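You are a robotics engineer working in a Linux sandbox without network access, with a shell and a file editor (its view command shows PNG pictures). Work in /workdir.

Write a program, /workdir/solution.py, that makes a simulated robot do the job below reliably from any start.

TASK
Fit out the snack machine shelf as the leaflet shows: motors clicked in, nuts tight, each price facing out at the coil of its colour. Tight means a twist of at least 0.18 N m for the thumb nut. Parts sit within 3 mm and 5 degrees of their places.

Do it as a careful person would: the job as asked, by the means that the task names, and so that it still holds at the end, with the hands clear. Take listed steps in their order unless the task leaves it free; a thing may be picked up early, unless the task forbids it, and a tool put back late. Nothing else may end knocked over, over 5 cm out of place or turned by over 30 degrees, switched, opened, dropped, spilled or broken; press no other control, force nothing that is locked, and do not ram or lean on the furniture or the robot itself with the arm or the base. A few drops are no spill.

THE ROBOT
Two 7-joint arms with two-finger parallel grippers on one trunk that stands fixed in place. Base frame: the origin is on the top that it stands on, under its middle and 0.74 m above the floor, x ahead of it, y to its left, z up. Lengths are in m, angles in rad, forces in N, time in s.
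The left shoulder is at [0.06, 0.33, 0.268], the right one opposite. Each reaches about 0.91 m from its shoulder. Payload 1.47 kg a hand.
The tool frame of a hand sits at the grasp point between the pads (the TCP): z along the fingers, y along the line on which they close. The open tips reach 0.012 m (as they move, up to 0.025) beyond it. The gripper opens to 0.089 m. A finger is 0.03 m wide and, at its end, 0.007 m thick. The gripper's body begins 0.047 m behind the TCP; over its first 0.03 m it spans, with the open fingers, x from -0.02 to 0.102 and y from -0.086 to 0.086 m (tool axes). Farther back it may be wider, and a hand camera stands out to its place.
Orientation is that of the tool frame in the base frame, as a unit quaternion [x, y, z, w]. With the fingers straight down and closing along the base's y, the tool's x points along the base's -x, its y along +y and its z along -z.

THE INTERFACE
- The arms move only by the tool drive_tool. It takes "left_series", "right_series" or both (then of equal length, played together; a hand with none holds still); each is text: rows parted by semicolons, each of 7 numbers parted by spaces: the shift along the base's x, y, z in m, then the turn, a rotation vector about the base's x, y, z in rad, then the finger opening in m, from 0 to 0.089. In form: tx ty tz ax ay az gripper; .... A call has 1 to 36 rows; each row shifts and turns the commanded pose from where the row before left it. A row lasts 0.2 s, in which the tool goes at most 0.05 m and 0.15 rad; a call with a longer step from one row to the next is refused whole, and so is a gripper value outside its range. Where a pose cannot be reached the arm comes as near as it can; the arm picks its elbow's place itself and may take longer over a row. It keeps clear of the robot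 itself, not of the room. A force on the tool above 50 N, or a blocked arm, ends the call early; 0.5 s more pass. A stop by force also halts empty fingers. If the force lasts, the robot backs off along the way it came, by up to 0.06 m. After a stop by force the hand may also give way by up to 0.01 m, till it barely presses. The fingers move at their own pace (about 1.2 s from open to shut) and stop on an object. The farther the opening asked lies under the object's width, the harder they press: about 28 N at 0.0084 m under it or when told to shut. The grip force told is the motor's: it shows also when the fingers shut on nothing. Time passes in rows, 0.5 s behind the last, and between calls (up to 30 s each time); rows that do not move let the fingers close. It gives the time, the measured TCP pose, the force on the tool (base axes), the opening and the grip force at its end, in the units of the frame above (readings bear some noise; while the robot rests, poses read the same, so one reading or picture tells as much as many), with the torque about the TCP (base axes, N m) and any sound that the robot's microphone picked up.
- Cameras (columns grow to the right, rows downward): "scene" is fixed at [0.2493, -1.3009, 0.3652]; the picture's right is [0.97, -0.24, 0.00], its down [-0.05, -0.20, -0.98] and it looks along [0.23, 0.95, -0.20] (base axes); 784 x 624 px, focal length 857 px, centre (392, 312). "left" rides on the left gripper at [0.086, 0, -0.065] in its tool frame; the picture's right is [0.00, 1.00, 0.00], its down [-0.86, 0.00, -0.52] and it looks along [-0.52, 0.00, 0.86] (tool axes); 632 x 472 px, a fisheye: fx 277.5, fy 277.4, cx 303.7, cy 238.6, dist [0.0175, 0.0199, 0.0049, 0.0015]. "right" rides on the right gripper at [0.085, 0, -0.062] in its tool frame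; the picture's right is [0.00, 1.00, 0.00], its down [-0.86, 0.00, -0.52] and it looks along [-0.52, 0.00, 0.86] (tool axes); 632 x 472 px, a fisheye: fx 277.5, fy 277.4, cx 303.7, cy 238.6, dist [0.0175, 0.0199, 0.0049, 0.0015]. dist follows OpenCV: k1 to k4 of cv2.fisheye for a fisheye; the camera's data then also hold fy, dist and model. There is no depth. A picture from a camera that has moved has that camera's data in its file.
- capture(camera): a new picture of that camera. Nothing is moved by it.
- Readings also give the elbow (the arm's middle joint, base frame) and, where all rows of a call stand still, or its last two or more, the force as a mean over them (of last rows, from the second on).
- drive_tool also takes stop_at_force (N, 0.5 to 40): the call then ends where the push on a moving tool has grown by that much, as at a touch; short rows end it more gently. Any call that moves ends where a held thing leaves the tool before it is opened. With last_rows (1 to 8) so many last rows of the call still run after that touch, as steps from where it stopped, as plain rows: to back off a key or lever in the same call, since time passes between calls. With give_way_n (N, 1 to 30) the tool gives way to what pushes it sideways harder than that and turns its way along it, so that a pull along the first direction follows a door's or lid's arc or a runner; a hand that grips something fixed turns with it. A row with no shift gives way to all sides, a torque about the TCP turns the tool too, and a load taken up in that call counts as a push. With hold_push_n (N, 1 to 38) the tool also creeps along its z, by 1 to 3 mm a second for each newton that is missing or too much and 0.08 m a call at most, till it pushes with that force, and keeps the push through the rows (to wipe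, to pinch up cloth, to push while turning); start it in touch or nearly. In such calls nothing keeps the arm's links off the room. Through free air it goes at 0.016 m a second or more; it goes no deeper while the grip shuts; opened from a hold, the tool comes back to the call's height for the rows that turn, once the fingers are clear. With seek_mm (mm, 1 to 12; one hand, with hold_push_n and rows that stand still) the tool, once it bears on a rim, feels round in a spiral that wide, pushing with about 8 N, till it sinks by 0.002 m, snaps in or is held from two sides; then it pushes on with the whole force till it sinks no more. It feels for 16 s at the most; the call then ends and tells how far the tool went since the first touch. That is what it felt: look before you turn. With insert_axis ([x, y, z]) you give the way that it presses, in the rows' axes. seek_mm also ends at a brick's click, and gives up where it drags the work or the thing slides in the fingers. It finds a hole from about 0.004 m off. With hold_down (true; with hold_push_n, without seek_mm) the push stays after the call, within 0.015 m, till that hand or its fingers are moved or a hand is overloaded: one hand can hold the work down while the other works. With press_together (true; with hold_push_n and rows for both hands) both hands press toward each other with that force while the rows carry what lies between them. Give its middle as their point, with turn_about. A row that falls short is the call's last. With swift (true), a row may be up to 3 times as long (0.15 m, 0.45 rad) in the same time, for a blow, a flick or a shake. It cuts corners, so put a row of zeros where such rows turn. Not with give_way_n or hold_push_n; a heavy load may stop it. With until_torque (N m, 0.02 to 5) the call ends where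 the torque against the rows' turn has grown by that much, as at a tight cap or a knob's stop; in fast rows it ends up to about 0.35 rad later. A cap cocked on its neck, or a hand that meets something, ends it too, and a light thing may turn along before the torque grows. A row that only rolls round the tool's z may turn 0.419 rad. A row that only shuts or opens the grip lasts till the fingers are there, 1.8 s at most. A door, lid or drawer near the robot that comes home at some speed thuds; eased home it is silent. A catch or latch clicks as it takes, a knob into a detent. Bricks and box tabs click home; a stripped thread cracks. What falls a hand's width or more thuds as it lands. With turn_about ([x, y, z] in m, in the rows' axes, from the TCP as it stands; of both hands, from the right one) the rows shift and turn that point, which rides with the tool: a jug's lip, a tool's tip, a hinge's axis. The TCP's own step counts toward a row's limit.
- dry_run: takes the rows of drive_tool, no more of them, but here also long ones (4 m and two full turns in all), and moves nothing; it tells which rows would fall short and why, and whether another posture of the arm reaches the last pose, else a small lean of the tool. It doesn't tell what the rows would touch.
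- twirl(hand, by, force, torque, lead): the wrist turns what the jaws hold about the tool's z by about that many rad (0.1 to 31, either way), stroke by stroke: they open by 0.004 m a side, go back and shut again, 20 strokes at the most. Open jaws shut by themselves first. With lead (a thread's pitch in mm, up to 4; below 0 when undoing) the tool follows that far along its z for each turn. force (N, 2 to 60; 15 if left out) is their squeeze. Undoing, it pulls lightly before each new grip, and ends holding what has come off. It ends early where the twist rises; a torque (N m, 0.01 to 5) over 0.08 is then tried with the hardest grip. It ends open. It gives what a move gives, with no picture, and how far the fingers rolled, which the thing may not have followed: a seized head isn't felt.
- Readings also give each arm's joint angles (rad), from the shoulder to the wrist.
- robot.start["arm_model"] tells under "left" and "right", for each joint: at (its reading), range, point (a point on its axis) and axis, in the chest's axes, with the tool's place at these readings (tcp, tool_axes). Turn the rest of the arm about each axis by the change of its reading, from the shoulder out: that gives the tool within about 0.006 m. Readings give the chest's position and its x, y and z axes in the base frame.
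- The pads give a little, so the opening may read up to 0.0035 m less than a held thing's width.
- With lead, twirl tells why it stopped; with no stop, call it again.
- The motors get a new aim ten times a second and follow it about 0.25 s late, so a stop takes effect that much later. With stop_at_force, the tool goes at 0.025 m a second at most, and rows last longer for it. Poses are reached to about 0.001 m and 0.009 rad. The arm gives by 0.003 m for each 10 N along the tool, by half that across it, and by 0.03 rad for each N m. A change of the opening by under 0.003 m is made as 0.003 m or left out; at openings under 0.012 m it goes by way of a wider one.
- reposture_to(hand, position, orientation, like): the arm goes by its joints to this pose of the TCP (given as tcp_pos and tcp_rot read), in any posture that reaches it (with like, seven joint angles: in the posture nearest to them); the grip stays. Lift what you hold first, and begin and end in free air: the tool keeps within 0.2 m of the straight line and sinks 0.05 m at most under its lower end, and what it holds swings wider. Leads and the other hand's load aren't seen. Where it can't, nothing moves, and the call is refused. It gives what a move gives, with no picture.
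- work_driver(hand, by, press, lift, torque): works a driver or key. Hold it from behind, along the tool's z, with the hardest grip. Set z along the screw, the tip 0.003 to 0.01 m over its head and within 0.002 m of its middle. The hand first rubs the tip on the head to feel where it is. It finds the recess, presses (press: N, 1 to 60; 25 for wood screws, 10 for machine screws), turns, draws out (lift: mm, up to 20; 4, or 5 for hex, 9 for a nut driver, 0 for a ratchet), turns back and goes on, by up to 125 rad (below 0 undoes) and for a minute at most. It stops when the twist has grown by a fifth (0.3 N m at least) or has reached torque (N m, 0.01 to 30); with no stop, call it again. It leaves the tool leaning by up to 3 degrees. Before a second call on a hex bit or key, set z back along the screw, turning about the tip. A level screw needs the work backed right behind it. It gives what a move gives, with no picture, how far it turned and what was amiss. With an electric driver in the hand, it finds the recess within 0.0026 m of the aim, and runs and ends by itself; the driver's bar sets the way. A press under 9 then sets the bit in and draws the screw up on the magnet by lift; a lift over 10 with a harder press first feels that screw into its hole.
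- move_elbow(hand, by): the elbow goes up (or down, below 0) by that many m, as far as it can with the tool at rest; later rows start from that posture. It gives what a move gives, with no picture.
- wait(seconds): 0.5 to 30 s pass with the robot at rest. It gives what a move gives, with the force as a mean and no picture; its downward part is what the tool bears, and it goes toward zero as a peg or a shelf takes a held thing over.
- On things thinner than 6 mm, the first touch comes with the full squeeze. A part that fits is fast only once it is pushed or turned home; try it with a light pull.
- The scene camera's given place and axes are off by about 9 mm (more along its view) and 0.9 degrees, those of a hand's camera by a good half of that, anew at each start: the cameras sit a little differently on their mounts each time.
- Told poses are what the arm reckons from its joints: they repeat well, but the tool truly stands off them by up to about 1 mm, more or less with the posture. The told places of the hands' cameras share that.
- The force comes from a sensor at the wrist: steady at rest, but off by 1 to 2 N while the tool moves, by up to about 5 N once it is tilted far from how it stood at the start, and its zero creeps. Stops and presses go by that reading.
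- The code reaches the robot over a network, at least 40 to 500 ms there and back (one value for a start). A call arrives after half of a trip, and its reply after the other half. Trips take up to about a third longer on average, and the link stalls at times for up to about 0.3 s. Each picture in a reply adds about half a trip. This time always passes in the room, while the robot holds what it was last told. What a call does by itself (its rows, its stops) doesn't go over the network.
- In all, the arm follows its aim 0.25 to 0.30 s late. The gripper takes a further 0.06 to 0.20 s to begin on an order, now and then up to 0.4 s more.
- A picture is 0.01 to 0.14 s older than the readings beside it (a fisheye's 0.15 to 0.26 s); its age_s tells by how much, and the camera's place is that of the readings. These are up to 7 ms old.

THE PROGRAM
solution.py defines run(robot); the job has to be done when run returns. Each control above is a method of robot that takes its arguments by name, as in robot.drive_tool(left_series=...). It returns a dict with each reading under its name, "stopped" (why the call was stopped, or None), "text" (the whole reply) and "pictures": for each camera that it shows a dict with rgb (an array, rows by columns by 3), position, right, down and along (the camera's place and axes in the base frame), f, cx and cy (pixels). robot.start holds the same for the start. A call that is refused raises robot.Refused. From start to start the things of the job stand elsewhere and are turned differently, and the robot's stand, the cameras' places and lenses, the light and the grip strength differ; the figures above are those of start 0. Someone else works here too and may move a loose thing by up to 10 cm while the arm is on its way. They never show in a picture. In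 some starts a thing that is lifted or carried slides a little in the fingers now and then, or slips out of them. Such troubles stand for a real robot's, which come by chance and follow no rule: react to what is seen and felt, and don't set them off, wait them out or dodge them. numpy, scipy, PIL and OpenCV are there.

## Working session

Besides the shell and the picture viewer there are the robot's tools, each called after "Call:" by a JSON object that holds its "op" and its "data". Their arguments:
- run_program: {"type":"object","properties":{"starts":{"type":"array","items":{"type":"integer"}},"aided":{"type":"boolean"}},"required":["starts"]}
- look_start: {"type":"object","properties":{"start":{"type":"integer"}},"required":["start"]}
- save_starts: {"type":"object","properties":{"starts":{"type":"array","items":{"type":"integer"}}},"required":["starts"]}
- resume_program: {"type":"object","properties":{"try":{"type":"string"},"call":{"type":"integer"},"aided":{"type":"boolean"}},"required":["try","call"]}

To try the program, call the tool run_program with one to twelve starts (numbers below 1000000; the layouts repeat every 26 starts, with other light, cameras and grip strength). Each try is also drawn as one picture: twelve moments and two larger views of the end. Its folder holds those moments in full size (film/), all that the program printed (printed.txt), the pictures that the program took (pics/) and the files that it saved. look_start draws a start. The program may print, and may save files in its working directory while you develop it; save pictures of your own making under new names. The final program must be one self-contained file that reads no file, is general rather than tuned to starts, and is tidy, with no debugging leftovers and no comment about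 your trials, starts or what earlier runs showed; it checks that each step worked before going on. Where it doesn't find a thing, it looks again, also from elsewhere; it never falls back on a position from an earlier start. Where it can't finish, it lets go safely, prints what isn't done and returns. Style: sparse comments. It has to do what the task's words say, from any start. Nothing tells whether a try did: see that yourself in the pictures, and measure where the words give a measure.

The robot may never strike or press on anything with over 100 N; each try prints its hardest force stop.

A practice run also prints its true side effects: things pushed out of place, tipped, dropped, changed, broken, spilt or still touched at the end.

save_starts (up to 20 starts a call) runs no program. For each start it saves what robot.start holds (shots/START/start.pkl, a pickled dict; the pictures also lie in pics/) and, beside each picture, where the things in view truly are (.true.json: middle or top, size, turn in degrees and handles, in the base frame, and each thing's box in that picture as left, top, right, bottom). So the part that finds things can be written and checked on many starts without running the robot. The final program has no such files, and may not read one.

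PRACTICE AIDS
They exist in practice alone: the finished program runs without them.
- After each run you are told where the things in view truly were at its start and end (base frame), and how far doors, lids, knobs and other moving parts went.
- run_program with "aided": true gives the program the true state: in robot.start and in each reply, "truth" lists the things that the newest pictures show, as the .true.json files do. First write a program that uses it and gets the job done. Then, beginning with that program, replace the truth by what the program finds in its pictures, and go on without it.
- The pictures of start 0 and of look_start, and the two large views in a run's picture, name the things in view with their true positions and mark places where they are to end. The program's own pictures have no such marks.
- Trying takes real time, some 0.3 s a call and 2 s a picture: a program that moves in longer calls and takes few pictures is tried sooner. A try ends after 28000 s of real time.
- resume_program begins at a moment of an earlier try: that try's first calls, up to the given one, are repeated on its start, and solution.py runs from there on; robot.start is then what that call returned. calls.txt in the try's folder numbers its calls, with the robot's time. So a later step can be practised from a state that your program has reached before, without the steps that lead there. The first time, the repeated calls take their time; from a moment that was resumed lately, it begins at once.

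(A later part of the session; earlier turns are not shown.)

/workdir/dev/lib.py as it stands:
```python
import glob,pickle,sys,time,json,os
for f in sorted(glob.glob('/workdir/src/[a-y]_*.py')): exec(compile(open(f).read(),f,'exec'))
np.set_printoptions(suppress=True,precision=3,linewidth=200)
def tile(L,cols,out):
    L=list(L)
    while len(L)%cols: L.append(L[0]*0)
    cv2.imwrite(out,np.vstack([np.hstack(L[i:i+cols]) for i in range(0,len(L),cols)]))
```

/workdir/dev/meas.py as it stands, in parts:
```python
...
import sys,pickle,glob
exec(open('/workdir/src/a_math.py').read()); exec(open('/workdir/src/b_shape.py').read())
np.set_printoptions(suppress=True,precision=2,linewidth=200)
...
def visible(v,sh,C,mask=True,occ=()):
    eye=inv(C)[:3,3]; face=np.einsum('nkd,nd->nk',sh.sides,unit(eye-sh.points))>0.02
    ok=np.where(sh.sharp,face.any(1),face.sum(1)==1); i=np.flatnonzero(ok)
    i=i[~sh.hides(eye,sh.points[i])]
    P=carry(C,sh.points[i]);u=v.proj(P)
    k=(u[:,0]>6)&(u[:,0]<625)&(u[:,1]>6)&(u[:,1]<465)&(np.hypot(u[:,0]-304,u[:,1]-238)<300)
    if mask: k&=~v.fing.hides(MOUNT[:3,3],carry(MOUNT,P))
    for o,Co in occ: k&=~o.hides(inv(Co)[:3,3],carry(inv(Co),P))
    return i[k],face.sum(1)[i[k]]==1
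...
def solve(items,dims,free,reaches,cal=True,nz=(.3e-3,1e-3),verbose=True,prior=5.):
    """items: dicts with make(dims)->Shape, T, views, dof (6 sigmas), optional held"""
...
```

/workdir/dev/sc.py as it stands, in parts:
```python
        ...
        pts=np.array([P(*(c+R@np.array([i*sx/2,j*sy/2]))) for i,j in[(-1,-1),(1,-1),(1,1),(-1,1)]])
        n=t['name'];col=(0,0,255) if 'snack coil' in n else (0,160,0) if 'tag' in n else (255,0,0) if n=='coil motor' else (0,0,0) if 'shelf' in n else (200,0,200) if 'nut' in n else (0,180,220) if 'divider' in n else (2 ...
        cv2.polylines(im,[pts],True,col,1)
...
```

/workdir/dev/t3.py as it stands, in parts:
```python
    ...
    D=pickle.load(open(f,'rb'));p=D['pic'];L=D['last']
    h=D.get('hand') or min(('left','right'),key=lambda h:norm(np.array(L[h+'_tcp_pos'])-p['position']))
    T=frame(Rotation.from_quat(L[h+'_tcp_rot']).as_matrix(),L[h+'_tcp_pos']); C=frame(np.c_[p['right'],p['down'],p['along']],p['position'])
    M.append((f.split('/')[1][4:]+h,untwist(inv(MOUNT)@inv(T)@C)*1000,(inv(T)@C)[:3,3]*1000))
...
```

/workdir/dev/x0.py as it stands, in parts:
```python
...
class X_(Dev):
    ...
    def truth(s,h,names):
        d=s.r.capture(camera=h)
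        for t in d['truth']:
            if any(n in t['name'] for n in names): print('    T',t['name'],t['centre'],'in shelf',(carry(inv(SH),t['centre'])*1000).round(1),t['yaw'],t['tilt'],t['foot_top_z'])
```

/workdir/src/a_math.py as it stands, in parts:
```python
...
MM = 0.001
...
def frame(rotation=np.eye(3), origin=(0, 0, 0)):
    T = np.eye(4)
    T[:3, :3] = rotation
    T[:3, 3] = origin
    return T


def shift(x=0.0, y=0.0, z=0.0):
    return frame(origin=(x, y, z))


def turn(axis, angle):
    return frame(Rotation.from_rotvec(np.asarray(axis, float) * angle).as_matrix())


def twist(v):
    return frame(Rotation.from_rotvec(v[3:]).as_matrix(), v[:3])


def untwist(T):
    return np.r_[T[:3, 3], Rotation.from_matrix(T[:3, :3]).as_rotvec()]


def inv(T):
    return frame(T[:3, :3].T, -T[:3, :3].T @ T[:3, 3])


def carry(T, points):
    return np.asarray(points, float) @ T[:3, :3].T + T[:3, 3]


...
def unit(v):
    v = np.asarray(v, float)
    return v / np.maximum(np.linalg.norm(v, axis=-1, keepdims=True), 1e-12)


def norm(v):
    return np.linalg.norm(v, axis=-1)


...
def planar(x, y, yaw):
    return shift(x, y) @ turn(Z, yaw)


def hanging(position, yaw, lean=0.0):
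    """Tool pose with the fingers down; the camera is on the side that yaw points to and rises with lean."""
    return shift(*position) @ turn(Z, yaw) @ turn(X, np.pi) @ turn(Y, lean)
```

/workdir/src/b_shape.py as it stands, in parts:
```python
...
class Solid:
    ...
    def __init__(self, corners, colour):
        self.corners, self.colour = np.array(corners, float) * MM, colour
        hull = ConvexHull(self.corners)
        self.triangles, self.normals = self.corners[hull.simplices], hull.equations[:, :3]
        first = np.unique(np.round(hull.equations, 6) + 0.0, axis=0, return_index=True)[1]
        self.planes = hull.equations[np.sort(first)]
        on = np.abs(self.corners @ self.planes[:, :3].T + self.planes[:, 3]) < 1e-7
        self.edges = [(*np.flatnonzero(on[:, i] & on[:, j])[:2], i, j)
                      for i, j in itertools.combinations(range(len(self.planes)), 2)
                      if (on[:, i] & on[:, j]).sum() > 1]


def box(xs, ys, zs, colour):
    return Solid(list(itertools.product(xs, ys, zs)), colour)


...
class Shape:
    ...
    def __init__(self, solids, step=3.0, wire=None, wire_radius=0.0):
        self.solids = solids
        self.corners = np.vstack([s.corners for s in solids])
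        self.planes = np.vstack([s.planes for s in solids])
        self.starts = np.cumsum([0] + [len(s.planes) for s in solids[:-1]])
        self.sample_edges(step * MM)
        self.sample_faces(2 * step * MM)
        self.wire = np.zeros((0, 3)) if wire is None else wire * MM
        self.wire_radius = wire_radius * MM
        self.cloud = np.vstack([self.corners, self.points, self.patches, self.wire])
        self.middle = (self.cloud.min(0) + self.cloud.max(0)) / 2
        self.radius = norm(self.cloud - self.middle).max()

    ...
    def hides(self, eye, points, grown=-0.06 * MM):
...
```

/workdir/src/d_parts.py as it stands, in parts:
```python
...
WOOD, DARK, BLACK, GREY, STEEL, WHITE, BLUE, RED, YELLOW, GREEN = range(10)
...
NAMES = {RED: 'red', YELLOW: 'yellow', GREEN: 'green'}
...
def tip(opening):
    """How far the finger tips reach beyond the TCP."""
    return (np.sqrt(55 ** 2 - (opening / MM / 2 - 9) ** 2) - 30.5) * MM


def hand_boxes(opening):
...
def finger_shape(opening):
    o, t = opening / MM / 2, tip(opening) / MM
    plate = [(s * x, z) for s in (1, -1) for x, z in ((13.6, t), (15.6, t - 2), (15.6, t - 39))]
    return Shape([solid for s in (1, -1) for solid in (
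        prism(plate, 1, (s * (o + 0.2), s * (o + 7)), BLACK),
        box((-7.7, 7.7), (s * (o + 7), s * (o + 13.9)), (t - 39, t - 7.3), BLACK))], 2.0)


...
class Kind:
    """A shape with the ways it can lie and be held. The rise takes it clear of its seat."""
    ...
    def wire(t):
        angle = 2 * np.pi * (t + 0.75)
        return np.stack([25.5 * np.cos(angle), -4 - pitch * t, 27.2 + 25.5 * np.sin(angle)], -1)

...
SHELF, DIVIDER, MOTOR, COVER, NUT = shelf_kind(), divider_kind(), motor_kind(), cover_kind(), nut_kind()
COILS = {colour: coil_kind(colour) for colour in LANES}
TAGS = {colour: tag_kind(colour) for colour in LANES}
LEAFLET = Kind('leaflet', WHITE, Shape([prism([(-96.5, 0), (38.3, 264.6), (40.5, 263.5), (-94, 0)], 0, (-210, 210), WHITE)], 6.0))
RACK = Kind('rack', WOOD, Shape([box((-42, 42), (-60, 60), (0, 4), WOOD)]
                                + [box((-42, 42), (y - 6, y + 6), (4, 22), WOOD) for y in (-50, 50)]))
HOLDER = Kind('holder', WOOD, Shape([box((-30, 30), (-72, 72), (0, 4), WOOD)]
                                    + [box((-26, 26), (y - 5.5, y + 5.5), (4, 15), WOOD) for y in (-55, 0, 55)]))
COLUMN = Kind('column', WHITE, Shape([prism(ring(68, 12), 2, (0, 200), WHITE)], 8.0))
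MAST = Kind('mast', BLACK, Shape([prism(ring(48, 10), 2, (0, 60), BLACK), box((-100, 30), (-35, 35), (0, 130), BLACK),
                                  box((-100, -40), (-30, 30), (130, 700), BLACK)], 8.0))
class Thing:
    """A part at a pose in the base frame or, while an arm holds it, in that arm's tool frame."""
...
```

```bash
cd /workdir; cat > src/f_view.py <<'E'


# ---------------------------------------------------------------- cameras

MOUNT = frame(Rotation.from_matrix([[0, -0.856, -0.517], [1, 0, 0], [0, -0.517, 0.856]]).as_matrix(), (0.08635, 0, -0.0652))
UNSEEN = 255


class Camera:
    """A fisheye on a hand. Its place on the mount is corrected from its own pictures."""

    def __init__(self, picture):
        self.focal = np.array([picture['f'], picture['fy']], np.float32)
        self.centre = np.array([picture['cx'], picture['cy']], np.float32)
        self.bend = np.array(picture['dist'], np.float32)
        self.size = np.array(picture['rgb'].shape[1::-1])
        self.error, self.doubt, self.masks = np.zeros(6), 0.012, {}
        grid = (np.dstack(np.meshgrid(*(np.arange(0.5, n, 2) for n in self.size))) - self.centre) / self.focal
        self.grid_shape, grid = grid.shape[:2], grid.reshape(-1, 2)
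        angles = np.linspace(0, 1.6, 400)
        angle = np.interp(norm(grid), self.spread(angles), angles)
        self.rays = np.c_[unit(grid) * np.sin(angle)[:, None], np.cos(angle)].astype(np.float32)
        self.rim = norm(grid) > 1.1

    @property
    def mount(self):
        return MOUNT @ twist(self.error)

    def spread(self, angle):
        s, k = angle * angle, self.bend
        return angle * (1 + s * (k[0] + s * (k[1] + s * (k[2] + s * k[3]))))

    def project(self, P):
        r = np.maximum(np.hypot(P[..., 0], P[..., 1]), 1e-9)
        return P[..., :2] * (self.spread(np.minimum(np.arctan2(r, P[..., 2]), 1.7)) / r)[..., None] * self.focal + self.centre

    def cells(self, pixels):
        """The half-size grid cell of each pixel; those outside fall on the rim."""
        column, row = (pixels[..., 0] * 0.5).astype(np.int32), (pixels[..., 1] * 0.5).astype(np.int32)
        rows, columns = self.grid_shape
        return np.where((column > 1) & (column < columns - 2) & (row > 1) & (row < rows - 2), row * columns + column, 0)

    def cast(self, solids, T, grown=0.0):
        """Depth and colour, over the half-size grid, of solids that stand at T in the camera's frame."""
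        depth, colour = np.full(len(self.rays), np.inf, np.float32), np.zeros(len(self.rays), np.uint8)
        grid = np.arange(len(self.rays)).reshape(self.grid_shape)
        for s in solids:
            pixels = self.project(carry(T, s.outline)) / 2
            pad = 2 + grown * 1800
            low, high = np.maximum(pixels.min(0) - pad, 0).astype(int), np.maximum(pixels.max(0) + pad, 0).astype(int)
            cells = grid[low[1]:high[1], low[0]:high[0]].ravel()
            normals = s.planes[:, :3] @ T[:3, :3].T
            slope = normals.astype(np.float32) @ self.rays[cells].T
            slope[np.abs(slope) < 1e-9] = 1e-9
            cut = (normals @ T[:3, 3] - s.planes[:, 3] + grown).astype(np.float32)[:, None] / slope
            enter, leave = np.where(slope < 0, cut, 0).max(0), np.where(slope > 0, cut, np.inf).min(0)
            hit = (enter < leave) & (enter < depth[cells])
            depth[cells[hit]], colour[cells[hit]] = enter[hit], s.colour
        cells = np.flatnonzero(depth < np.inf).astype(np.int32)
        return cells, depth[cells], colour[cells]

    def hand(self, opening):
        key = round(opening / MM), self.doubt
        if key not in self.masks:
            boxes = hand_boxes(opening) / MM
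            boxes[8, 0, 1] = 27
            self.masks[key] = self.cast([box(*b, BLACK) for b in boxes[:9]], inv(self.mount), self.doubt)[:2]
        return self.masks[key]


class View:
    def __init__(self, camera, picture, arm):
        self.camera, self.arm, self.opening = camera, arm, float(arm.read('opening'))
        told = frame(Rotation.from_matrix(np.c_[picture['right'], picture['down'], picture['along']]).as_matrix(),
                     picture['position']) @ inv(MOUNT)
        self.told = arm.pose @ twist(untwist(inv(arm.pose) @ told) * (0.3, 0.3, 0.3, 0.7, 0.7, 0.7))
        self.wobble, self.layers, self.bins = np.zeros(6), {}, None
        self.image = cv2.GaussianBlur(picture['rgb'], (0, 0), 0.6)

    @property
    def tool(self):
        return self.told @ twist(self.wobble)

    @property
    def pose(self):
        return self.tool @ self.camera.mount

    def seen(self, thing):
        """A thing's pose in the camera's frame."""
        if thing.arm is None:
            return inv(self.pose) @ thing.pose
        return inv(self.camera.mount) @ thing.pose if thing.arm is self.arm else inv(self.pose) @ thing.arm.pose @ thing.pose

    def scenery(self, things, hand=True):
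        """Depth and colour of what is known to be in the picture, the hand included."""
        camera = self.camera
        depth, colour = np.full(len(camera.rays), 9.0, np.float32), np.full(len(camera.rays), WOOD, np.uint8)
        for thing in things:
            T = self.seen(thing)
            if thing not in self.layers or np.abs(self.layers[thing][0] - T).max() > 0.0015:
                self.layers[thing] = T, camera.cast(thing.kind.shape.solids, T)
            cells, depths, colours = self.layers[thing][1]
            front = depths < depth[cells]
            depth[cells[front]], colour[cells[front]] = depths[front], colours[front]
        if hand:
            cells, depths = camera.hand(self.opening)
            front = depths < depth[cells]
            depth[cells[front]], colour[cells[front]] = depths[front], UNSEEN
        depth[camera.rim], colour[camera.rim] = 0, UNSEEN
        return depth, colour

    def edges_near(self, pixels, along, reach):
        """The offset across each edge to the best step in the picture, and how clear that step is."""
        across = np.c_[-along[:, 1], along[:, 0]]
        steps = np.arange(-reach - 1, reach + 1.01, 0.5)
        profile = 0
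        for slide in (-1.2, 0, 1.2):
            grid = ((pixels + slide * along)[:, None] + steps[:, None] * across[:, None]).astype(np.float32)
            profile = profile + cv2.remap(self.image, grid, None, cv2.INTER_CUBIC).astype(np.float32) / 3
        slope, steps = norm(profile[:, 2:] - profile[:, :-2]), steps[1:-1]
        peak = (slope[:, 1:-1] >= slope[:, 2:]) & (slope[:, 1:-1] > slope[:, :-2])
        merit = np.where(peak, np.sqrt(slope[:, 1:-1]) * np.exp(-0.5 * (steps[1:-1] / (0.8 * reach)) ** 2), 0)
        best, rows = merit.argmax(1) + 1, np.arange(len(pixels))
        a, b, c = slope[rows, best - 1], slope[rows, best], slope[rows, best + 1]
        clear = np.clip((b - 4) / 14, 0, 1) * peak.any(1)
        return across, np.where(clear > 0, steps[best] + 0.25 * (a - c) / np.minimum(a - 2 * b + c, -1e-6), 0), clear


# ---------------------------------------------------------------- fitting shapes to edges

LYING = np.array([0.02, 0.02, 1e-5, 1e-4, 1e-4, 0.3])
FREE = np.array([0.02, 0.02, 0.02, 0.3, 0.3, 0.3])
WOBBLE = np.array([2e-4, 2e-4, 2e-4, 7e-4, 7e-4, 7e-4])
MOUNTING = np.array([0.01, 0.01, 0.015, 0.015, 0.015, 0.015])


def outline(view, shape, T, depth):
    """Visible edge points of a shape at T in the camera's frame: points, tangents and which lie on its outline."""
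    eye = inv(T)[:3, 3]
    facing = (np.einsum('nkd,nd->nk', shape.sides, unit(eye - shape.points)) > 0.02).sum(1)
    pick = np.where(shape.sharp, facing > 0, facing == 1)
    points, tangents, outer = shape.points[pick], shape.tangents[pick], facing[pick] == 1
    if len(shape.wire):
        runs = unit(np.gradient(shape.wire, axis=0))
        aside = np.cross(runs, unit(eye - shape.wire))
        pick = norm(aside) > 0.5
        points = np.vstack([points] + [shape.wire[pick] + s * shape.wire_radius * unit(aside[pick]) for s in (1, -1)])
        tangents, outer = np.vstack([tangents, runs[pick], runs[pick]]), np.r_[outer, np.ones(2 * pick.sum(), bool)]
    P = carry(T, points)
    pick = np.flatnonzero(norm(P) < depth[view.camera.cells(view.camera.project(P))] + 0.004)
    pick = pick[~shape.hides(eye, points[pick])]
    return points[pick], tangents[pick], outer[pick]


def depth_behind(view, things, hand=True):
    depth = view.scenery(things, hand)[0].reshape(view.camera.grid_shape)
    return cv2.erode(depth, np.ones((3, 3), np.uint8)).ravel()


class Sighting:
    """A thing's edges in one view."""

    def __init__(self, thing, view, others, hand=True):
        self.thing, self.view = thing, view
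        self.depth = depth_behind(view, [t for t in others if t is not thing], hand)
        self.chosen = None

    def measure(self, reach):
        T, camera = self.view.seen(self.thing), self.view.camera
        if self.chosen is None or np.abs(self.chosen[0] - T)[:3].max() > 0.004 * (1 + 4 * (self.thing.kind is SHELF)):
            self.chosen = T, outline(self.view, self.thing.kind.shape, T, self.depth)
        self.points, tangents, self.outer = self.chosen[1]
        if not len(self.points):
            return False
        self.P = carry(T, self.points)
        pixels = camera.project(self.P)
        run = (camera.project(self.P + 1e-4 * tangents @ T[:3, :3].T) - pixels) / 1e-4
        across, self.offset, self.clear = self.view.edges_near(pixels, unit(run), reach)
        self.length = norm(run) * self.thing.kind.shape.step
        self.pull = np.stack([((camera.project(self.P + 1e-5 * e) - pixels) * across).sum(1) / 1e-5 for e in (X, Y, Z)], 1)
        return True

    def support(self):
        """Edge length in pixels that the picture bears out, and the length there is."""
        if not self.measure(1.5):
            return 0.0, 0.0
        length = self.length * np.where(self.outer, 1.0, 0.4)
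        return (length * np.minimum(2 * self.clear, 1) * np.exp(-(self.offset / 0.9) ** 2)).sum(), length.sum()


def fit(sightings, freedom, reaches, cameras=()):
    """Moves things, views and the given cameras so that the edges meet; freedom gives each thing's spread.

    Returns the spread that is left for each thing."""
    things, views = list(freedom), list(dict.fromkeys(s.view for s in sightings))
    blocks = {key: slice(6 * i, 6 * i + 6) for i, key in enumerate(things + views + list(cameras))}
    prior = np.concatenate([freedom[t] for t in things] + [WOBBLE] * len(views) + [MOUNTING] * len(cameras)) ** -2.0
    state = np.concatenate([np.zeros(6 * len(things))] + [v.wobble for v in views] + [c.error for c in cameras])
    normal = np.diag(prior)
    for reach in reaches:
        terms = []
        for s in sightings:
            if not s.measure(reach):
                continue
            view, thing, parts = s.view, s.thing, {}
            if thing in freedom:
                pull = s.pull @ (view.seen(thing) @ inv(thing.pose))[:3, :3]
                parts[thing] = np.c_[pull, np.cross(carry(thing.pose, s.points) - thing.middle, pull)]
            if thing.arm is not view.arm:
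                pull = s.pull @ view.camera.mount[:3, :3].T
                parts[view] = -np.c_[pull, np.cross(carry(view.camera.mount, s.P), pull)]
            if view.camera in cameras:
                parts[view.camera] = -np.c_[s.pull, np.cross(s.P, s.pull)]
            if parts:
                terms.append((np.r_[tuple(blocks[k] for k in parts)], np.hstack(list(parts.values())),
                              s.offset, s.clear * np.minimum(s.length / 3, 1)))
        step = np.zeros(len(state))
        for k in range(5):
            normal, target = np.diag(prior), -prior * state
            for columns, J, offset, weight in terms:
                weighted = J.T * weight / (1 + ((offset - J @ step[columns]) / max(0.5, 0.7 * reach * 0.7 ** k)) ** 2) ** 2
                normal[np.ix_(columns, columns)] += weighted @ J
                target[columns] += weighted @ offset
            step = np.linalg.solve(normal, target)
        state += step
        for t in things:
            t.pose = shift(*t.middle) @ twist(step[blocks[t]]) @ shift(*-t.middle) @ t.pose
        for v in views:
            v.wobble = state[blocks[v]].copy()
        for c in cameras:
            c.error = state[blocks[c]].copy()
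    spread = np.sqrt(np.diag(np.linalg.inv(normal)))
    return {t: spread[blocks[t]] for t in things}
E
python3 - <<'E'
s=open('/workdir/src/b_shape.py').read()
s=s.replace("""                      if (on[:, i] & on[:, j]).sum() > 1]
""","""                      if (on[:, i] & on[:, j]).sum() > 1]
        self.outline = np.vstack([np.linspace(self.corners[a], self.corners[b], 6) for a, b, _, _ in self.edges])
""")
s=s.replace("        self.solids = solids\n","        self.solids, self.step = solids, step * MM\n")
open('/workdir/src/b_shape.py','w').write(s)
E
cat >> dev/lib.py <<'E'
class FakeArm:
    def __init__(s,name): s.name=name; s.load=None
    def set(s,last): s.last=last; s.pose=frame(Rotation.from_quat(last[s.name+'_tcp_rot']).as_matrix(),last[s.name+'_tcp_pos']); return s
    def read(s,k): return np.array(s.last[s.name+'_'+k],float)
CN={v:k for k,v in NAMES.items()}
def true_thing(t):
    n=t['name']; T=planar(*t['centre'][:2],np.radians(t['yaw'])); z=t['foot_top_z'][0]
    if 'shelf' in n: return Thing(SHELF,T)
    if n=='leaflet': return Thing(LEAFLET,T)
    if 'rack' in n: return Thing(RACK,T)
    if 'holder' in n: return Thing(HOLDER,T)
    if 'divider' in n: return Thing(DIVIDER,T@shift(0,0,z))
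    if 'tag' in n: return Thing(TAGS[CN[n.split()[0]]],T@shift(0,0,z))
    if 'snack coil' in n: return Thing(COILS[CN[n.split()[0]]],T@shift(0,.069,max(z,0)))
    if 'cover' in n: return Thing(COVER,T@shift(0,0,z))
    if 'nut' in n: return Thing(NUT,T@shift(0,0,z))
    if 'motor' in n: return Thing(MOTOR,T@shift(0,.0075,z) if t['tilt']<45 else T@shift(0,.0285,.027)@turn(X,np.pi/2))
def load_survey(f):
    D=pickle.load(open(f,'rb')); arms={h:FakeArm(h) for h in('left','right')}; cams={}; views=[]
    for x in D['shots']:
        h=x['hand']
        if h not in cams: cams[h]=Camera(x['pic'])
        v=View(cams[h],x['pic'],arms[h].set(x['last'])); v.name=h[0]+x['name']; views.append(v)
    things=[]
    for t in D['truth']:
        a=true_thing(t)
        if not any(b.kind is a.kind and norm(b.middle-a.middle)<.01 for b in things): things.append(a)
    return cams,views,things,D
def overlay(v,things,zoom=1,size=None,centre=None,gam=.8,others=None,label=''):
    size=size or(632,472); c=np.array((304,238) if centre is None else v.camera.project(carry(inv(v.pose),centre)) if len(centre)==3 else centre)
    M=np.array([[-zoom,0,size[0]/2+zoom*c[0]],[0,-zoom,size[1]/2+zoom*c[1]]],float)
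    im=cv2.warpAffine(v.image[...,::-1],M,size,flags=cv2.INTER_CUBIC); im=(255*(im/255.)**gam).astype('u1')
    for t in things:
        T=v.seen(t); p=outline(v,t.kind.shape,T,depth_behind(v,[o for o in(others or things) if o is not t and o.kind.name!='fingers'],t.kind.name!='fingers'))[0]
        for u in v.camera.project(carry(T,p))@M[:,:2].T+M[:,2]: cv2.circle(im,(int(u[0]*16),int(u[1]*16)),9 if zoom<2 else 12,(255,0,255),-1,cv2.LINE_AA,4)
    cv2.putText(im,getattr(v,'name','')+' '+label,(4,16),0,.5,(255,255,0),2)
    return im
SURVEYS=sorted(glob.glob('/workdir/runs/015*/survey.pkl'),key=lambda f:int(f.split('start')[1].split('/')[0]))+['/workdir/runs/014_start1/survey.pkl','/workdir/runs/014_start18/survey.pkl']
E
cat > dev/v1.py <<'E'
exec(open('/workdir/dev/lib.py').read())
res={}
for f in SURVEYS:
    cams,views,things,D=load_survey(f); t0=time.time()
    shelf=[t for t in things if t.kind is SHELF][0]
    S=[Sighting(shelf,v,things) for v in views]
    fit([s for s in S if s.view.name[1]=='s'],{shelf:LYING},[10,8,6,4,3],list(cams.values()))
    fit(S,{shelf:LYING},[8,6,4,3,2,1.5],list(cams.values())); e0={h:c.error.copy() for h,c in cams.items()}
    for c in cams.values(): c.doubt=.0015
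    S=[Sighting(shelf,v,things) for v in views]; F=[]
    for v in views:
        g=Thing(Kind('fingers',BLACK,finger_shape(v.opening)),np.eye(4)); g.arm=v.arm; F.append(Sighting(g,v,[],False))
    fit(S+F,{shelf:LYING},[3,2,1.5,1.5],list(cams.values()))
    print(f[-25:-11],'%.1fs'%(time.time()-t0),[((c.error*1000).round(1),((c.error-e0[h])*1000).round(1)) for h,c in cams.items()][0],'sup',np.round([a/max(b,1) for a,b in (s.support() for s in S)],2), 'fing %.2f'%np.mean([a/max(b,1) for a,b in (s.support() for s in F)]))
    for t in things:
        if t is shelf: continue
        St=[Sighting(t,v,things) for v in views]; T0=t.pose.copy(); fit(St,{t:LYING*[.1,.1,1,1,1,.1]},[3,2,1.5]); su=np.array([s.support() for s in St]).sum(0)
        res.setdefault(t.kind.name.split()[-1],[]).append(np.r_[untwist(inv(T0)@t.pose)*1000,su[0]/max(su[1],1)])
    pickle.dump(([c.error for c in cams.values()],[v.wobble for v in views],[t.pose for t in things]),open(f.replace('survey','fitted'),'wb'))
    if 'start5/' in f: tile([overlay(v,things) for v in views[:12:2]],3,'v/a.png')
for k,a in res.items(): print(k,np.median(a,0).round(2),np.std(a,0).round(2))
print(np.std([v.wobble for v in views],0)*1000)
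E
OMP_NUM_THREADS=1 python3 dev/v1.py
```

```text
uns/015_start0 1.5s (array([  0.3,   3.9, -12.9,   3.2,   0.8,   3.8]), array([-0.2,  1. ,  0.3,  2.5,  0.2, -0.2])) sup [0.73 0.66 0.77 0.75 0.76 0.75 0.68 0.74 0.71 0.79 0.81 0.78 0.76] fing 0.53
uns/015_start2 1.5s (array([-4.5, -0.4, 15.1, -2.4, -0.4, -2.2]), array([-0.1,  0.5, -0.1,  0.9,  0.1, -0.4])) sup [0.71 0.66 0.66 0.66 0.81 0.71 0.77 0.75 0.5  0.78 0.79 0.78 0.77] fing 0.54
uns/015_start3 1.6s (array([-4.1, -6.2,  8.7,  3.5, -3.8, -1.2]), array([-0.2,  0.2,  0.2,  0.7,  0.5,  0.9])) sup [0.55 0.6  0.65 0.58 0.64 0.61 0.56 0.65 0.66 0.65 0.7  0.67 0.67] fing 0.43
uns/015_start4 1.6s (array([ -3.4,   0.6,   5.7,  -6.8, -12.9,   7.7]), array([-0.2,  0.3,  0.3,  0.8,  0.5, -0.1])) sup [0.71 0.5  0.59 0.57 0.7  0.72 0.67 0.62 0.57 0.41 0.76 0.75 0.76] fing 0.46
uns/015_start5 1.6s (array([ 4.6, -2.2, -2.5, -0.1,  7.9,  5.4]), array([-0.1,  0.3,  0.3,  0.7,  0.4, -0.2])) sup [0.68 0.64 0.76 0.7  0.72 0.69 0.62 0.73 0.73 0.73 0.79 0.73 0.71] fing 0.51
uns/015_start6 1.7s (array([ 2.9, -4.2, -0.1, -6.8,  4.5,  6.2]), array([-0.3,  0.2,  0.1,  0.7,  0.6, -0.1])) sup [0.61 0.62 0.69 0.67 0.64 0.68 0.67 0.78 0.73 0.73 0.75 0.75 0.74] fing 0.51
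uns/015_start7 1.5s (array([ 1.3,  1.1,  2.2,  5.7,  8. , -5.7]), array([-0.1,  0.2,  0.2,  0.4,  0.2,  0.8])) sup [0.66 0.63 0.64 0.67 0.65 0.64 0.63 0.68 0.5  0.64 0.73 0.72 0.71] fing 0.44
uns/015_start8 1.5s (array([-16.7,  -0.6,  -4.9,  -0.6,   9.3, -23.4]), array([-0.3, -0.3,  0.3, -1. ,  1.8,  4. ])) sup [0.69 0.43 0.37 0.51 0.28 0.35 0.71 0.21 0.15 0.19 0.49 0.13 0.15] fing 0.11
uns/015_start9 1.4s (array([-2.8, -3.3,  7.2,  2. ,  3.5, -8.1]), array([-0.2,  0.2,  0.3,  0.9,  0.5, -0.3])) sup [0.61 0.73 0.84 0.71 0.67 0.56 0.65 0.82 0.84 0.81 0.74 0.65 0.66] fing 0.52
ns/015_start10 1.5s (array([-18.6,   0.4,  -2.6,  -8.5,  25.4, -32. ]), array([-0. ,  0.1, -0.1,  0.4,  0.1,  0.3])) sup [0.63 0.44 0.45 0.4  0.3  0.23 0.71 0.14 0.17 0.32 0.47 0.16 0.27] fing 0.09
ns/015_start11 1.5s (array([ 1.1, -0.1,  3.8, -4.4,  7.9, -8.7]), array([-0.1,  0.1,  0.1,  0.4,  0.1, -0.1])) sup [0.68 0.62 0.67 0.62 0.69 0.68 0.65 0.66 0.67 0.66 0.79 0.73 0.72] fing 0.50
ns/015_start12 1.4s (array([ 3.4,  1.9, -8.6, -1.5, -0.6, -2. ]), array([-0.1, -0.2, -0. , -0.1, -0.7,  2.4])) sup [0.67 0.58 0.54 0.61 0.69 0.63 0.58 0.6  0.7  0.57 0.77 0.73 0.75] fing 0.50
uns/014_start1 1.4s (array([ 4.9, -0.2, -4.8,  4.3, -2.9,  6.6]), array([-0. ,  0.4,  0.4,  1. ,  0.1, -0.7])) sup [0.72 0.65 0.65 0.67 0.82 0.79 0.68 0.81 0.78 0.82 0.75 0.78 0.74] fing 0.55
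ns/014_start18 1.4s (array([ -3.6,  -6.7,  -5.3,   2.8,  -1.4, -10.2]), array([-0.2,  0.2,  0.1,  0.6,  0.9, -1.6])) sup [0.73 0.56 0.6  0.64 0.72 0.71 0.67 0.79 0.75 0.75 0.63 0.71 0.64] fing 0.53
divider [ 0.67  0.49 -0.    0.    0.   -3.22  0.6 ] [0.98 0.71 0.   0.   0.   5.5  0.14]
coil [ 0.34  0.38 -0.   -0.    0.   -1.79  0.68] [0.73 0.54 0.   0.   0.   4.81 0.13]
tag [-0.18  0.19 -0.   -0.    0.   -4.32  0.72] [0.58 0.36 0.   0.   0.   7.51 0.17]
cover [ 0.1  -0.23 -0.    0.   -0.   -4.93  0.8 ] [0.53 0.7  0.   0.   0.   8.61 0.2 ]
motor [-0.03 -0.   -0.   -0.   -0.    0.    0.65] [0.82 0.21 0.52 0.   7.45 7.09 0.14]
nut [-0.02 -0.02 -0.    0.    0.    0.03  0.74] [0.68 0.71 0.   0.   0.   0.08 0.17]
leaflet [ 0.29  1.05 -0.   -0.    0.01  0.21  0.59] [0.51 0.47 0.   0.   0.   4.08 0.11]
holder [ 0.15  0.24  0.    0.    0.   -4.28  0.63] [0.67 0.44 0.   0.   0.   3.81 0.13]
rack [ 0.67 -0.18  0.   -0.   -0.   -3.83  0.68] [0.82 0.59 0.   0.   0.   4.8  0.13]
[0.033 0.03  0.042 0.187 0.158 0.076]
```

View /workdir/v/a.png

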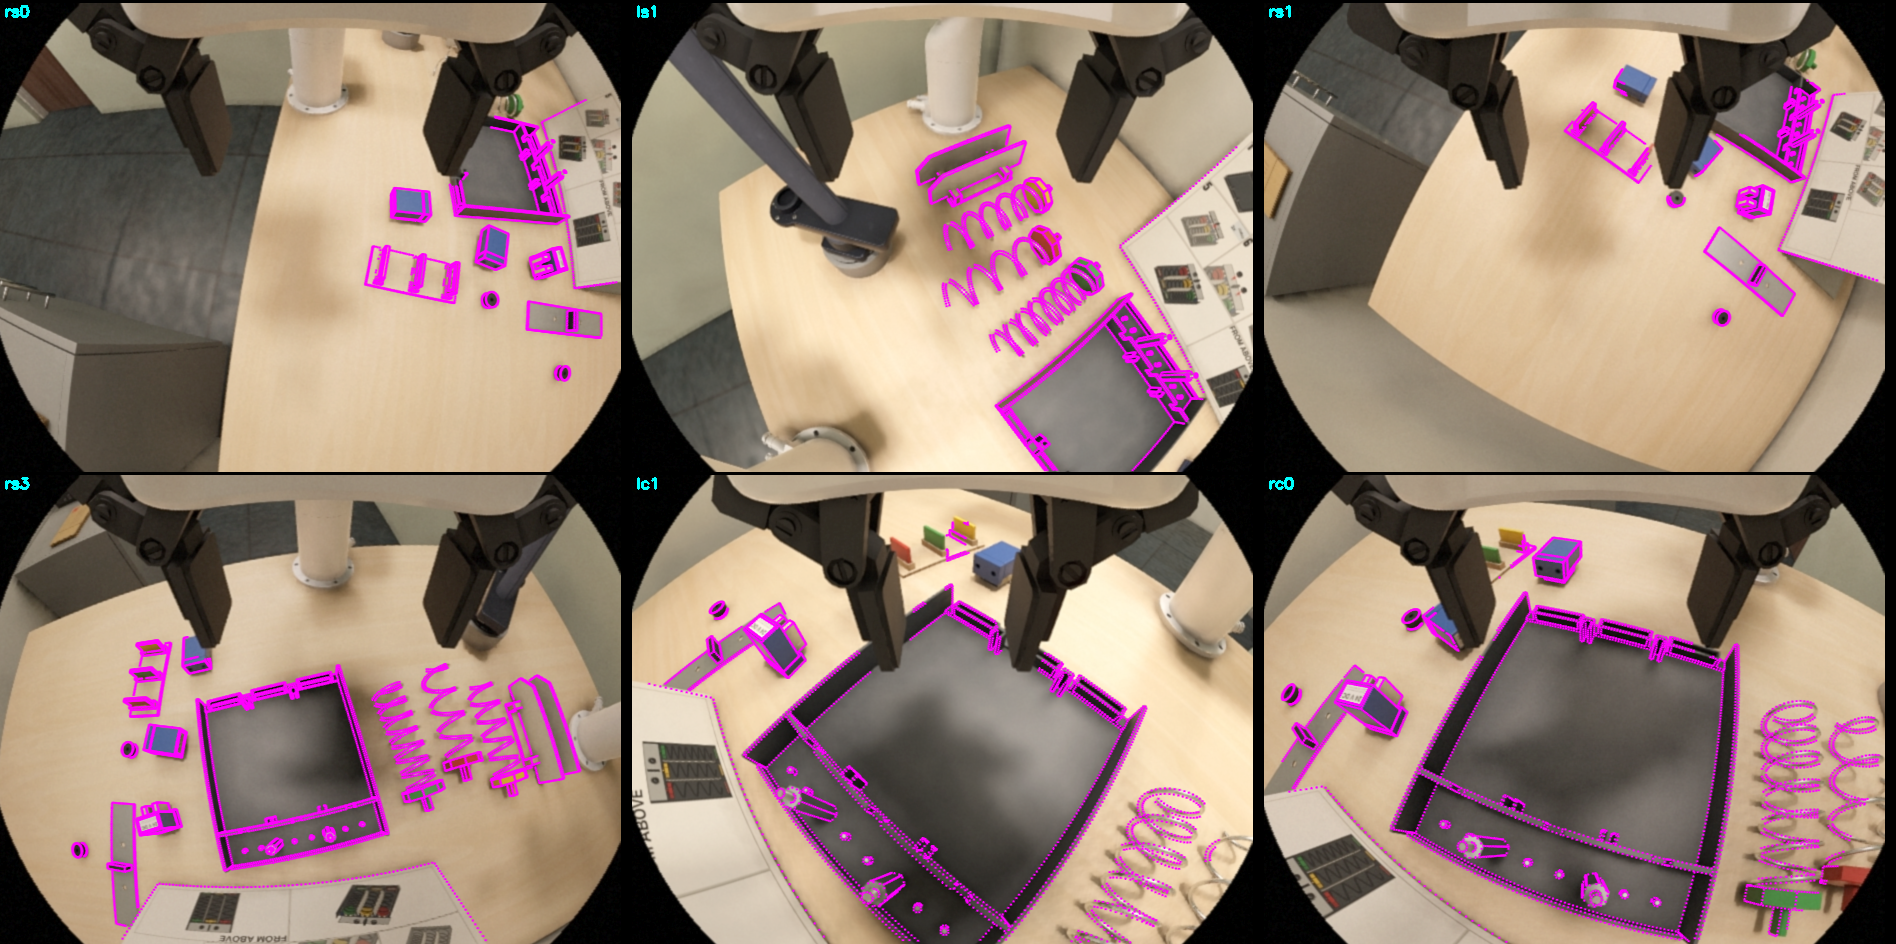

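```bash
cd /workdir; python3 - <<'E'
s=open('/workdir/src/f_view.py').read()
a=s.index("def fit(sightings")
s=s[:a]+'''def fit(sightings, freedom, reaches, views=(), cameras=()):
    """Moves the things in freedom, each within its spread, and the given views and cameras until the edges meet."""
    keys = [*freedom, *views, *cameras]
    blocks = {key: slice(6 * i, 6 * i + 6) for i, key in enumerate(keys)}
    prior = np.concatenate([*freedom.values()] + [WOBBLE] * len(views) + [MOUNTING] * len(cameras)) ** -2.0
    state = np.concatenate([np.zeros(6 * len(freedom))] + [gear.error for gear in keys[len(freedom):]])
    for reach in reaches:
        terms = []
        for s in sightings:
            if not s.measure(reach):
                continue
            view, thing, parts = s.view, s.thing, {}
            if thing in freedom:
                pull = s.pull @ (view.seen(thing) @ inv(thing.pose))[:3, :3]
                parts[thing] = np.c_[pull, np.cross(carry(thing.pose, s.points) - thing.middle, pull)]
            if view in views and thing.arm is not view.arm:
                pull = s.pull @ view.camera.mount[:3, :3].T
                parts[view] = -np.c_[pull, np.cross(carry(view.camera.mount, s.P), pull)]
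            if view.camera in cameras:
                parts[view.camera] = -np.c_[s.pull, np.cross(s.P, s.pull)]
            if parts:
                terms.append((np.r_[tuple(blocks[k] for k in parts)], np.hstack(list(parts.values())),
                              s.offset, s.clear * np.minimum(s.length / 3, 1)))
        step = np.zeros(len(state))
        for k in range(5):
            normal, target = np.diag(prior), -prior * state
            for columns, J, offset, weight in terms:
                weighted = J.T * weight / (1 + ((offset - J @ step[columns]) / max(0.5, 0.7 * reach * 0.7 ** k)) ** 2) ** 2
                normal[np.ix_(columns, columns)] += weighted @ J
                target[columns] += weighted @ offset
            step = np.linalg.solve(normal, target)
        state += step
        for t in freedom:
            t.pose = shift(*t.middle) @ twist(step[blocks[t]]) @ shift(*-t.middle) @ t.pose
        for gear in keys[len(freedom):]:
            gear.error = state[blocks[gear]].copy()


def finger_sighting(view):
    fingers = Thing(Kind('fingers', BLACK, finger_shape(view.opening)), np.eye(4))
    fingers.arm = view.arm
    sighting = Sighting(fingers, view, [], hand=False)
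    points, tangents, outer = outline(view, fingers.kind.shape, inv(MOUNT), sighting.depth)
    keep = outer & (points[:, 2] > tip(view.opening) - 0.026)
    sighting.chosen, sighting.slack = (np.eye(4), (points[keep], tangents[keep], outer[keep])), np.inf
    return sighting


def centre_on_fingers(camera, views):
    """Finds the camera's shift on its mount from the dark outline of the fingers."""
    span = np.arange(-10, 11) * 0.002
    shifts = np.array(list(itertools.product(span, span, 1.5 * span)), np.float32)
    merit = np.zeros(len(shifts))
    for view in views:
        sighting = finger_sighting(view)
        points, tangents, _ = sighting.chosen[1]
        outward = unit(np.cross(tangents, MOUNT[:3, 3] - points)) * 0.8 * MM
        outward[sighting.thing.kind.shape.hides(MOUNT[:3, 3], 2 * (points + outward / 4) - MOUNT[:3, 3])] *= -1
        light = cv2.GaussianBlur(np.log(view.image.mean(2, dtype=np.float32) + 12), (0, 0), 1.2)
        outside, inside = (cv2.remap(light, camera.project(carry(inv(MOUNT), points + s * outward).astype(np.float32)
                                                           - shifts[:, None]), None, cv2.INTER_LINEAR) for s in (1, -1))
        merit += np.clip(outside - inside, -0.3, 0.8).sum(1)
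    camera.error, camera.doubt = np.r_[shifts[merit.argmax()], 0, 0, 0], 0.003
    fit([finger_sighting(view) for view in views], {}, (4, 3, 2))
'''
s=s.replace("    fit([finger_sighting(view) for view in views], {}, (4, 3, 2))\n","")
s=s.replace("self.wobble, self.layers, self.bins = np.zeros(6), {}, None","self.error, self.layers, self.bins = np.zeros(6), {}, None").replace("twist(self.wobble)","twist(self.error)")
s=s.replace("        self.chosen = None\n","        self.chosen, self.slack = None, 0.02 if thing.kind is SHELF else 0.004\n").replace("> 0.004 * (1 + 4 * (self.thing.kind is SHELF)):","> self.slack:")
open('/workdir/src/f_view.py','w').write(s)
E
cat > dev/v1.py <<'E'
exec(open('/workdir/dev/lib.py').read())
res={}
for f in SURVEYS:
    cams,views,things,D=load_survey(f); t0=time.time()
    shelf=[t for t in things if t.kind is SHELF][0]; C=list(cams.values())
    for c in C: centre_on_fingers(c,[v for v in views if v.camera is c and v.name[1]=='s'])
    e0={h:c.error.copy() for h,c in cams.items()}
    S=[Sighting(shelf,v,things) for v in views]; F=[finger_sighting(v) for v in views]
    fit([s for s in S+F if s.view.name[1]=='s'],{shelf:LYING},[6,5,4,3,2],[],C);e1={h:c.error.copy() for h,c in cams.items()}
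    fit(S+F,{shelf:LYING},[4,3,2,1.5,1.5],views,C)
    for c in C: c.doubt=.0015
    print(f[-19:-11],'%.1fs'%(time.time()-t0),*[((c.error*1000).round(1),((c.error-e0[h])*1000).round(1)[:3],((c.error-e1[h])*1000).round(1)) for h,c in cams.items()][0],'sup %.2f'%np.min([a/max(b,1) for a,b in (s.support() for s in S)]), 'fing %.2f'%np.mean([a/max(b,1) for a,b in (s.support() for s in F)]))
    for t in things:
        if t is shelf: continue
        St=[Sighting(t,v,things) for v in views]; T0=t.pose.copy(); fit(St,{t:LYING*[.1,.1,1,1,1,.1]},[3,2,1.5]); su=np.array([s.support() for s in St]).sum(0)
        res.setdefault(t.kind.name.split()[-1],[]).append(np.r_[untwist(inv(T0)@t.pose)*1000,su[0]/max(su[1],1)])
    pickle.dump(([c.error for c in cams.values()],[v.error for v in views],[t.pose for t in things]),open(f.replace('survey','fitted'),'wb'))
    res.setdefault('wob',[]).extend([v.error*1000 for v in views])
for k,a in res.items(): print(k,np.median(a,0).round(2),np.std(a,0).round(2))
E
cat >> dev/lib.py <<'E'
def load_fitted(f):
    cams,views,things,D=load_survey(f); a,b,c=pickle.load(open(f.replace('survey','fitted'),'rb'))
    for x,e in zip(cams.values(),a): x.error=e; x.doubt=.0015
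    for x,e in zip(views,b): x.error=e
    for x,e in zip(things,c): x.pose=e
    return cams,views,things,D
E
export OMP_NUM_THREADS=1; python3 dev/v1.py
cat > dev/v2.py <<'E'
exec(open('/workdir/dev/lib.py').read())
rng=np.random.default_rng(0); data={}
for f in SURVEYS:
    cams,views,things,D=load_fitted(f); refs=[]
    things+=[Thing(COLUMN,shift(.06,y)) for y in(.33,-.33)]+[Thing(MAST,np.eye(4))]
    for v in views:
        depth,col=v.scenery(things); sh=v.camera.grid_shape
        im=cv2.resize(v.image,sh[::-1],interpolation=cv2.INTER_AREA).reshape(-1,3).astype(float)
        R=v.camera.rays@v.pose[:3,:3].T; hit=v.pose[:3,3]+R*(-v.pose[2,3]/np.minimum(R[:,2],-1e-3))[:,None]
        shelf=[t for t in things if t.kind is SHELF][0]; leaf=[t for t in things if t.kind is LEAFLET][0]; l=carry(inv(leaf.pose),hit)
        er=lambda m:cv2.erode(m.reshape(sh).astype('u1'),np.ones((3,3),'u1')).ravel()>0
        tab=er(depth==9)&(l[:,1]<0)&(l[:,1]>-.5)&(abs(l[:,0])<.5)
        ref=np.median(im[tab],0); refs.append(ref); v.ref=ref
        def add(k,m):
            i=np.flatnonzero(m)
            if len(i): data.setdefault(k,[]).append(np.c_[im[rng.choice(i,min(len(i),400),replace=False)],np.tile(ref,(min(len(i),400),1))])
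        add('table',tab)
        for t in things[:-3]:
            cells,dd,cc=v.layers[t][1]
            for c in np.unique(cc):
                m=np.zeros(len(depth),bool); m[cells[(cc==c)&(dd==depth[cells])]]=1
                add((t.kind.name,int(c)),er(m))
    if 'start1' in f: print(np.array(refs).astype(int).tolist())
data={k:np.vstack(v) for k,v in data.items()}; pickle.dump(data,open('dev/colours.pkl','wb'))
import matplotlib; matplotlib.use('Agg'); import matplotlib.pyplot as plt
fig,ax=plt.subplots(4,10,figsize=(20,8.5))
for i,(k,d) in enumerate(sorted(data.items(),key=lambda kv:str(kv[0]))[:20]):
    d=d[rng.choice(len(d),min(len(d),3000),replace=False)]; g=np.log(d[:,:3]+10)-np.log(d[:,3:]+10); fe=np.c_[g[:,0]-g[:,2],g[:,1]-(g[:,0]+g[:,2])/2,g.mean(1)]
    a=ax[i//10*2,i%10]; a.scatter(fe[:,0],fe[:,1],s=1,c=d[:,:3]/255); a.set_xlim(-1.6,1.6);a.set_ylim(-1,1); a.set_title(str(k),fontsize=9); a.grid(); a.set_facecolor('#ddf')
    a=ax[i//10*2+1,i%10]; a.scatter(fe[:,0],fe[:,2],s=1,c=d[:,:3]/255); a.set_xlim(-1.6,1.6);a.set_ylim(-2.8,.6); a.grid(); a.set_facecolor('#ddf')
plt.tight_layout(); plt.savefig('v/a.png',dpi=95)
E
python3 dev/v2.py
```

```text
5_start0 1.7s [  0.3   3.6 -12.8   2.4   0.8   3.8] [ 0.3  1.6 -0.8] [-0.1  0.3 -0.7  1.6  0.5 -0.1] sup 0.66 fing 0.66
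5_start2 1.7s [-4.4 -0.5 15.1 -2.2 -0.4 -1.8] [-0.4 -0.5  0.1] [ 0.  -0.4  0.4 -1.3  0.1  1. ] sup 0.66 fing 0.71
5_start3 1.9s [-4.1 -6.2  8.6  3.4 -3.9 -1.4] [-0.1  1.8 -0.4] [ 0.1  0.  -0.3  0.1  0.4  0.9] sup 0.55 fing 0.56
5_start4 1.7s [ -3.4   0.6   5.6  -7.  -12.7   7.6] [ 2.6  0.6 -0.4] [-0.  -0.  -0.1 -0.2  0.2 -0.4] sup 0.50 fing 0.61
5_start5 1.7s [ 4.6 -2.2 -2.6  0.1  7.8  5.3] [-1.4 -0.2  0.4] [ 0.   0.1 -0.2  0.8 -0.2  0.1] sup 0.63 fing 0.67
5_start6 1.7s [ 2.9 -4.2 -0.1 -6.9  4.5  6.2] [-1.1 -0.2 -0.1] [-0.1 -0.1 -0.  -0.   1.2  2.1] sup 0.62 fing 0.67
5_start7 1.6s [ 1.3  1.1  2.2  5.4  8.5 -5.8] [-0.7  1.1 -0.8] [ 0.1  0.2 -0.3  1.7 -1.2 -0.7] sup 0.63 fing 0.61
5_start8 1.7s [-5.4  0.9 -3.3 -0.6  2.8  5.2] [ 0.6  0.9 -0.3] [ 0.2  0.  -0.2 -0.3 -1.8 -0. ] sup 0.57 fing 0.61
5_start9 1.6s [-2.8 -3.3  7.1  1.9  3.5 -7.9] [-0.8  0.7 -1.9] [ 0.1 -0.4  0.3 -2.3 -0.7  0.1] sup 0.55 fing 0.65
_start10 1.6s [-2.7  1.4 -2.9 -1.1  9.4 -5.1] [-0.7 -0.6  0.1] [ 0.3 -0.8  1.   0.1 -3.5 -2.7] sup 0.48 fing 0.68
_start11 1.8s [ 1.1 -0.1  3.7 -4.6  7.8 -8.6] [-0.9 -0.1  0.7] [-0.  -0.2  0.2  0.2  0.5  0.8] sup 0.61 fing 0.65
_start12 1.6s [ 3.4  1.9 -8.6 -1.4 -0.5 -2.3] [-0.6 -0.1  0.4] [-0.1  0.1 -0.1  0.1  0.6  0.7] sup 0.54 fing 0.65
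4_start1 1.7s [ 4.9 -0.2 -4.9  4.3 -2.9  6.6] [ 0.9  1.8 -1.9] [ 0.1  0.1 -0.1  0.8 -0.8 -0.2] sup 0.65 fing 0.72
_start18 1.7s [ -3.6  -6.7  -5.3   2.7  -1.4 -10.1] [ 0.4  1.3 -2.3] [ 0.1 -0.3  0.2 -1.2 -0.9 -0.5] sup 0.56 fing 0.68
divider [ 0.75  0.57 -0.    0.    0.   -2.96  0.67] [1.05 0.43 0.   0.   0.   5.89 0.11]
coil [ 0.3   0.47 -0.   -0.    0.   -1.71  0.69] [0.53 0.4  0.   0.   0.   3.47 0.03]
tag [-0.21  0.18 -0.   -0.    0.   -3.84  0.73] [0.42 0.46 0.   0.   0.   6.58 0.06]
cover [ 0.11 -0.16 -0.    0.    0.   -4.37  0.78] [0.46 0.48 0.   0.   0.   4.16 0.03]
motor [-0.22 -0.   -0.   -0.   -0.   -0.    0.65] [0.61 0.13 0.47 0.   6.11 3.92 0.05]
nut [-0.06 -0.12 -0.    0.    0.    0.05  0.72] [0.53 0.82 0.   0.   0.   0.11 0.06]
leaflet [ 0.19  1.14 -0.   -0.    0.   -0.92  0.54] [0.5  0.63 0.   0.   0.   4.16 0.03]
holder [ 0.08  0.15 -0.   -0.   -0.   -5.06  0.67] [0.52 0.62 0.   0.   0.   4.34 0.05]
wob [ 0.01  0.03 -0.02 -0.01 -0.02  0.  ] [0.21 0.18 0.08 0.52 0.46 0.25]
rack [ 0.59 -0.31 -0.    0.    0.   -1.86  0.68] [0.62 0.42 0.   0.   0.   4.91 0.05]
[[228, 211, 174], [197, 182, 152], [204, 189, 157], [224, 209, 176], [201, 184, 149], [213, 197, 163], [208, 193, 159], [210, 194, 160], [215, 198, 163], [220, 203, 170], [236, 219, 182], [209, 194, 161], [223, 207, 172]]
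[[226, 211, 179], [206, 186, 153], [213, 193, 161], [202, 182, 150], [215, 197, 162], [215, 198, 164], [215, 199, 166], [239, 221, 191], [230, 209, 174], [213, 193, 160], [202, 188, 158], [218, 204, 174], [210, 196, 166]]
[[215, 206, 183], [213, 196, 168], [218, 197, 167], [197, 181, 156], [236, 225, 199], [248, 235, 208], [215, 205, 181], [214, 199, 173], [191, 174, 148], [222, 204, 177], [217, 206, 181], [224, 214, 191], [226, 214, 188]]
[[229, 209, 172], [242, 218, 179], [224, 204, 170], [203, 184, 152], [237, 217, 177], [230, 207, 166], [245, 224, 183], [245, 225, 186], [238, 218, 179], [220, 201, 165], [219, 199, 167], [216, 196, 162], [203, 182, 149]]
[[208, 189, 152], [194, 179, 145], [198, 185, 152], [183, 170, 140], [210, 190, 152], [204, 184, 147], [224, 202, 162], [200, 181, 146], [212, 191, 153], [222, 203, 166], [172, 160, 132], [178, 164, 133], [188, 175, 142]]Traceback (most recent call last):
  File "/workdir/dev/v2.py", line 25, in <module>
    import matplotlib; matplotlib.use('Agg'); import matplotlib.pyplot as plt
    ^^^^^^^^^^^^^^^^^
ModuleNotFoundError: No module named 'matplotlib'
```

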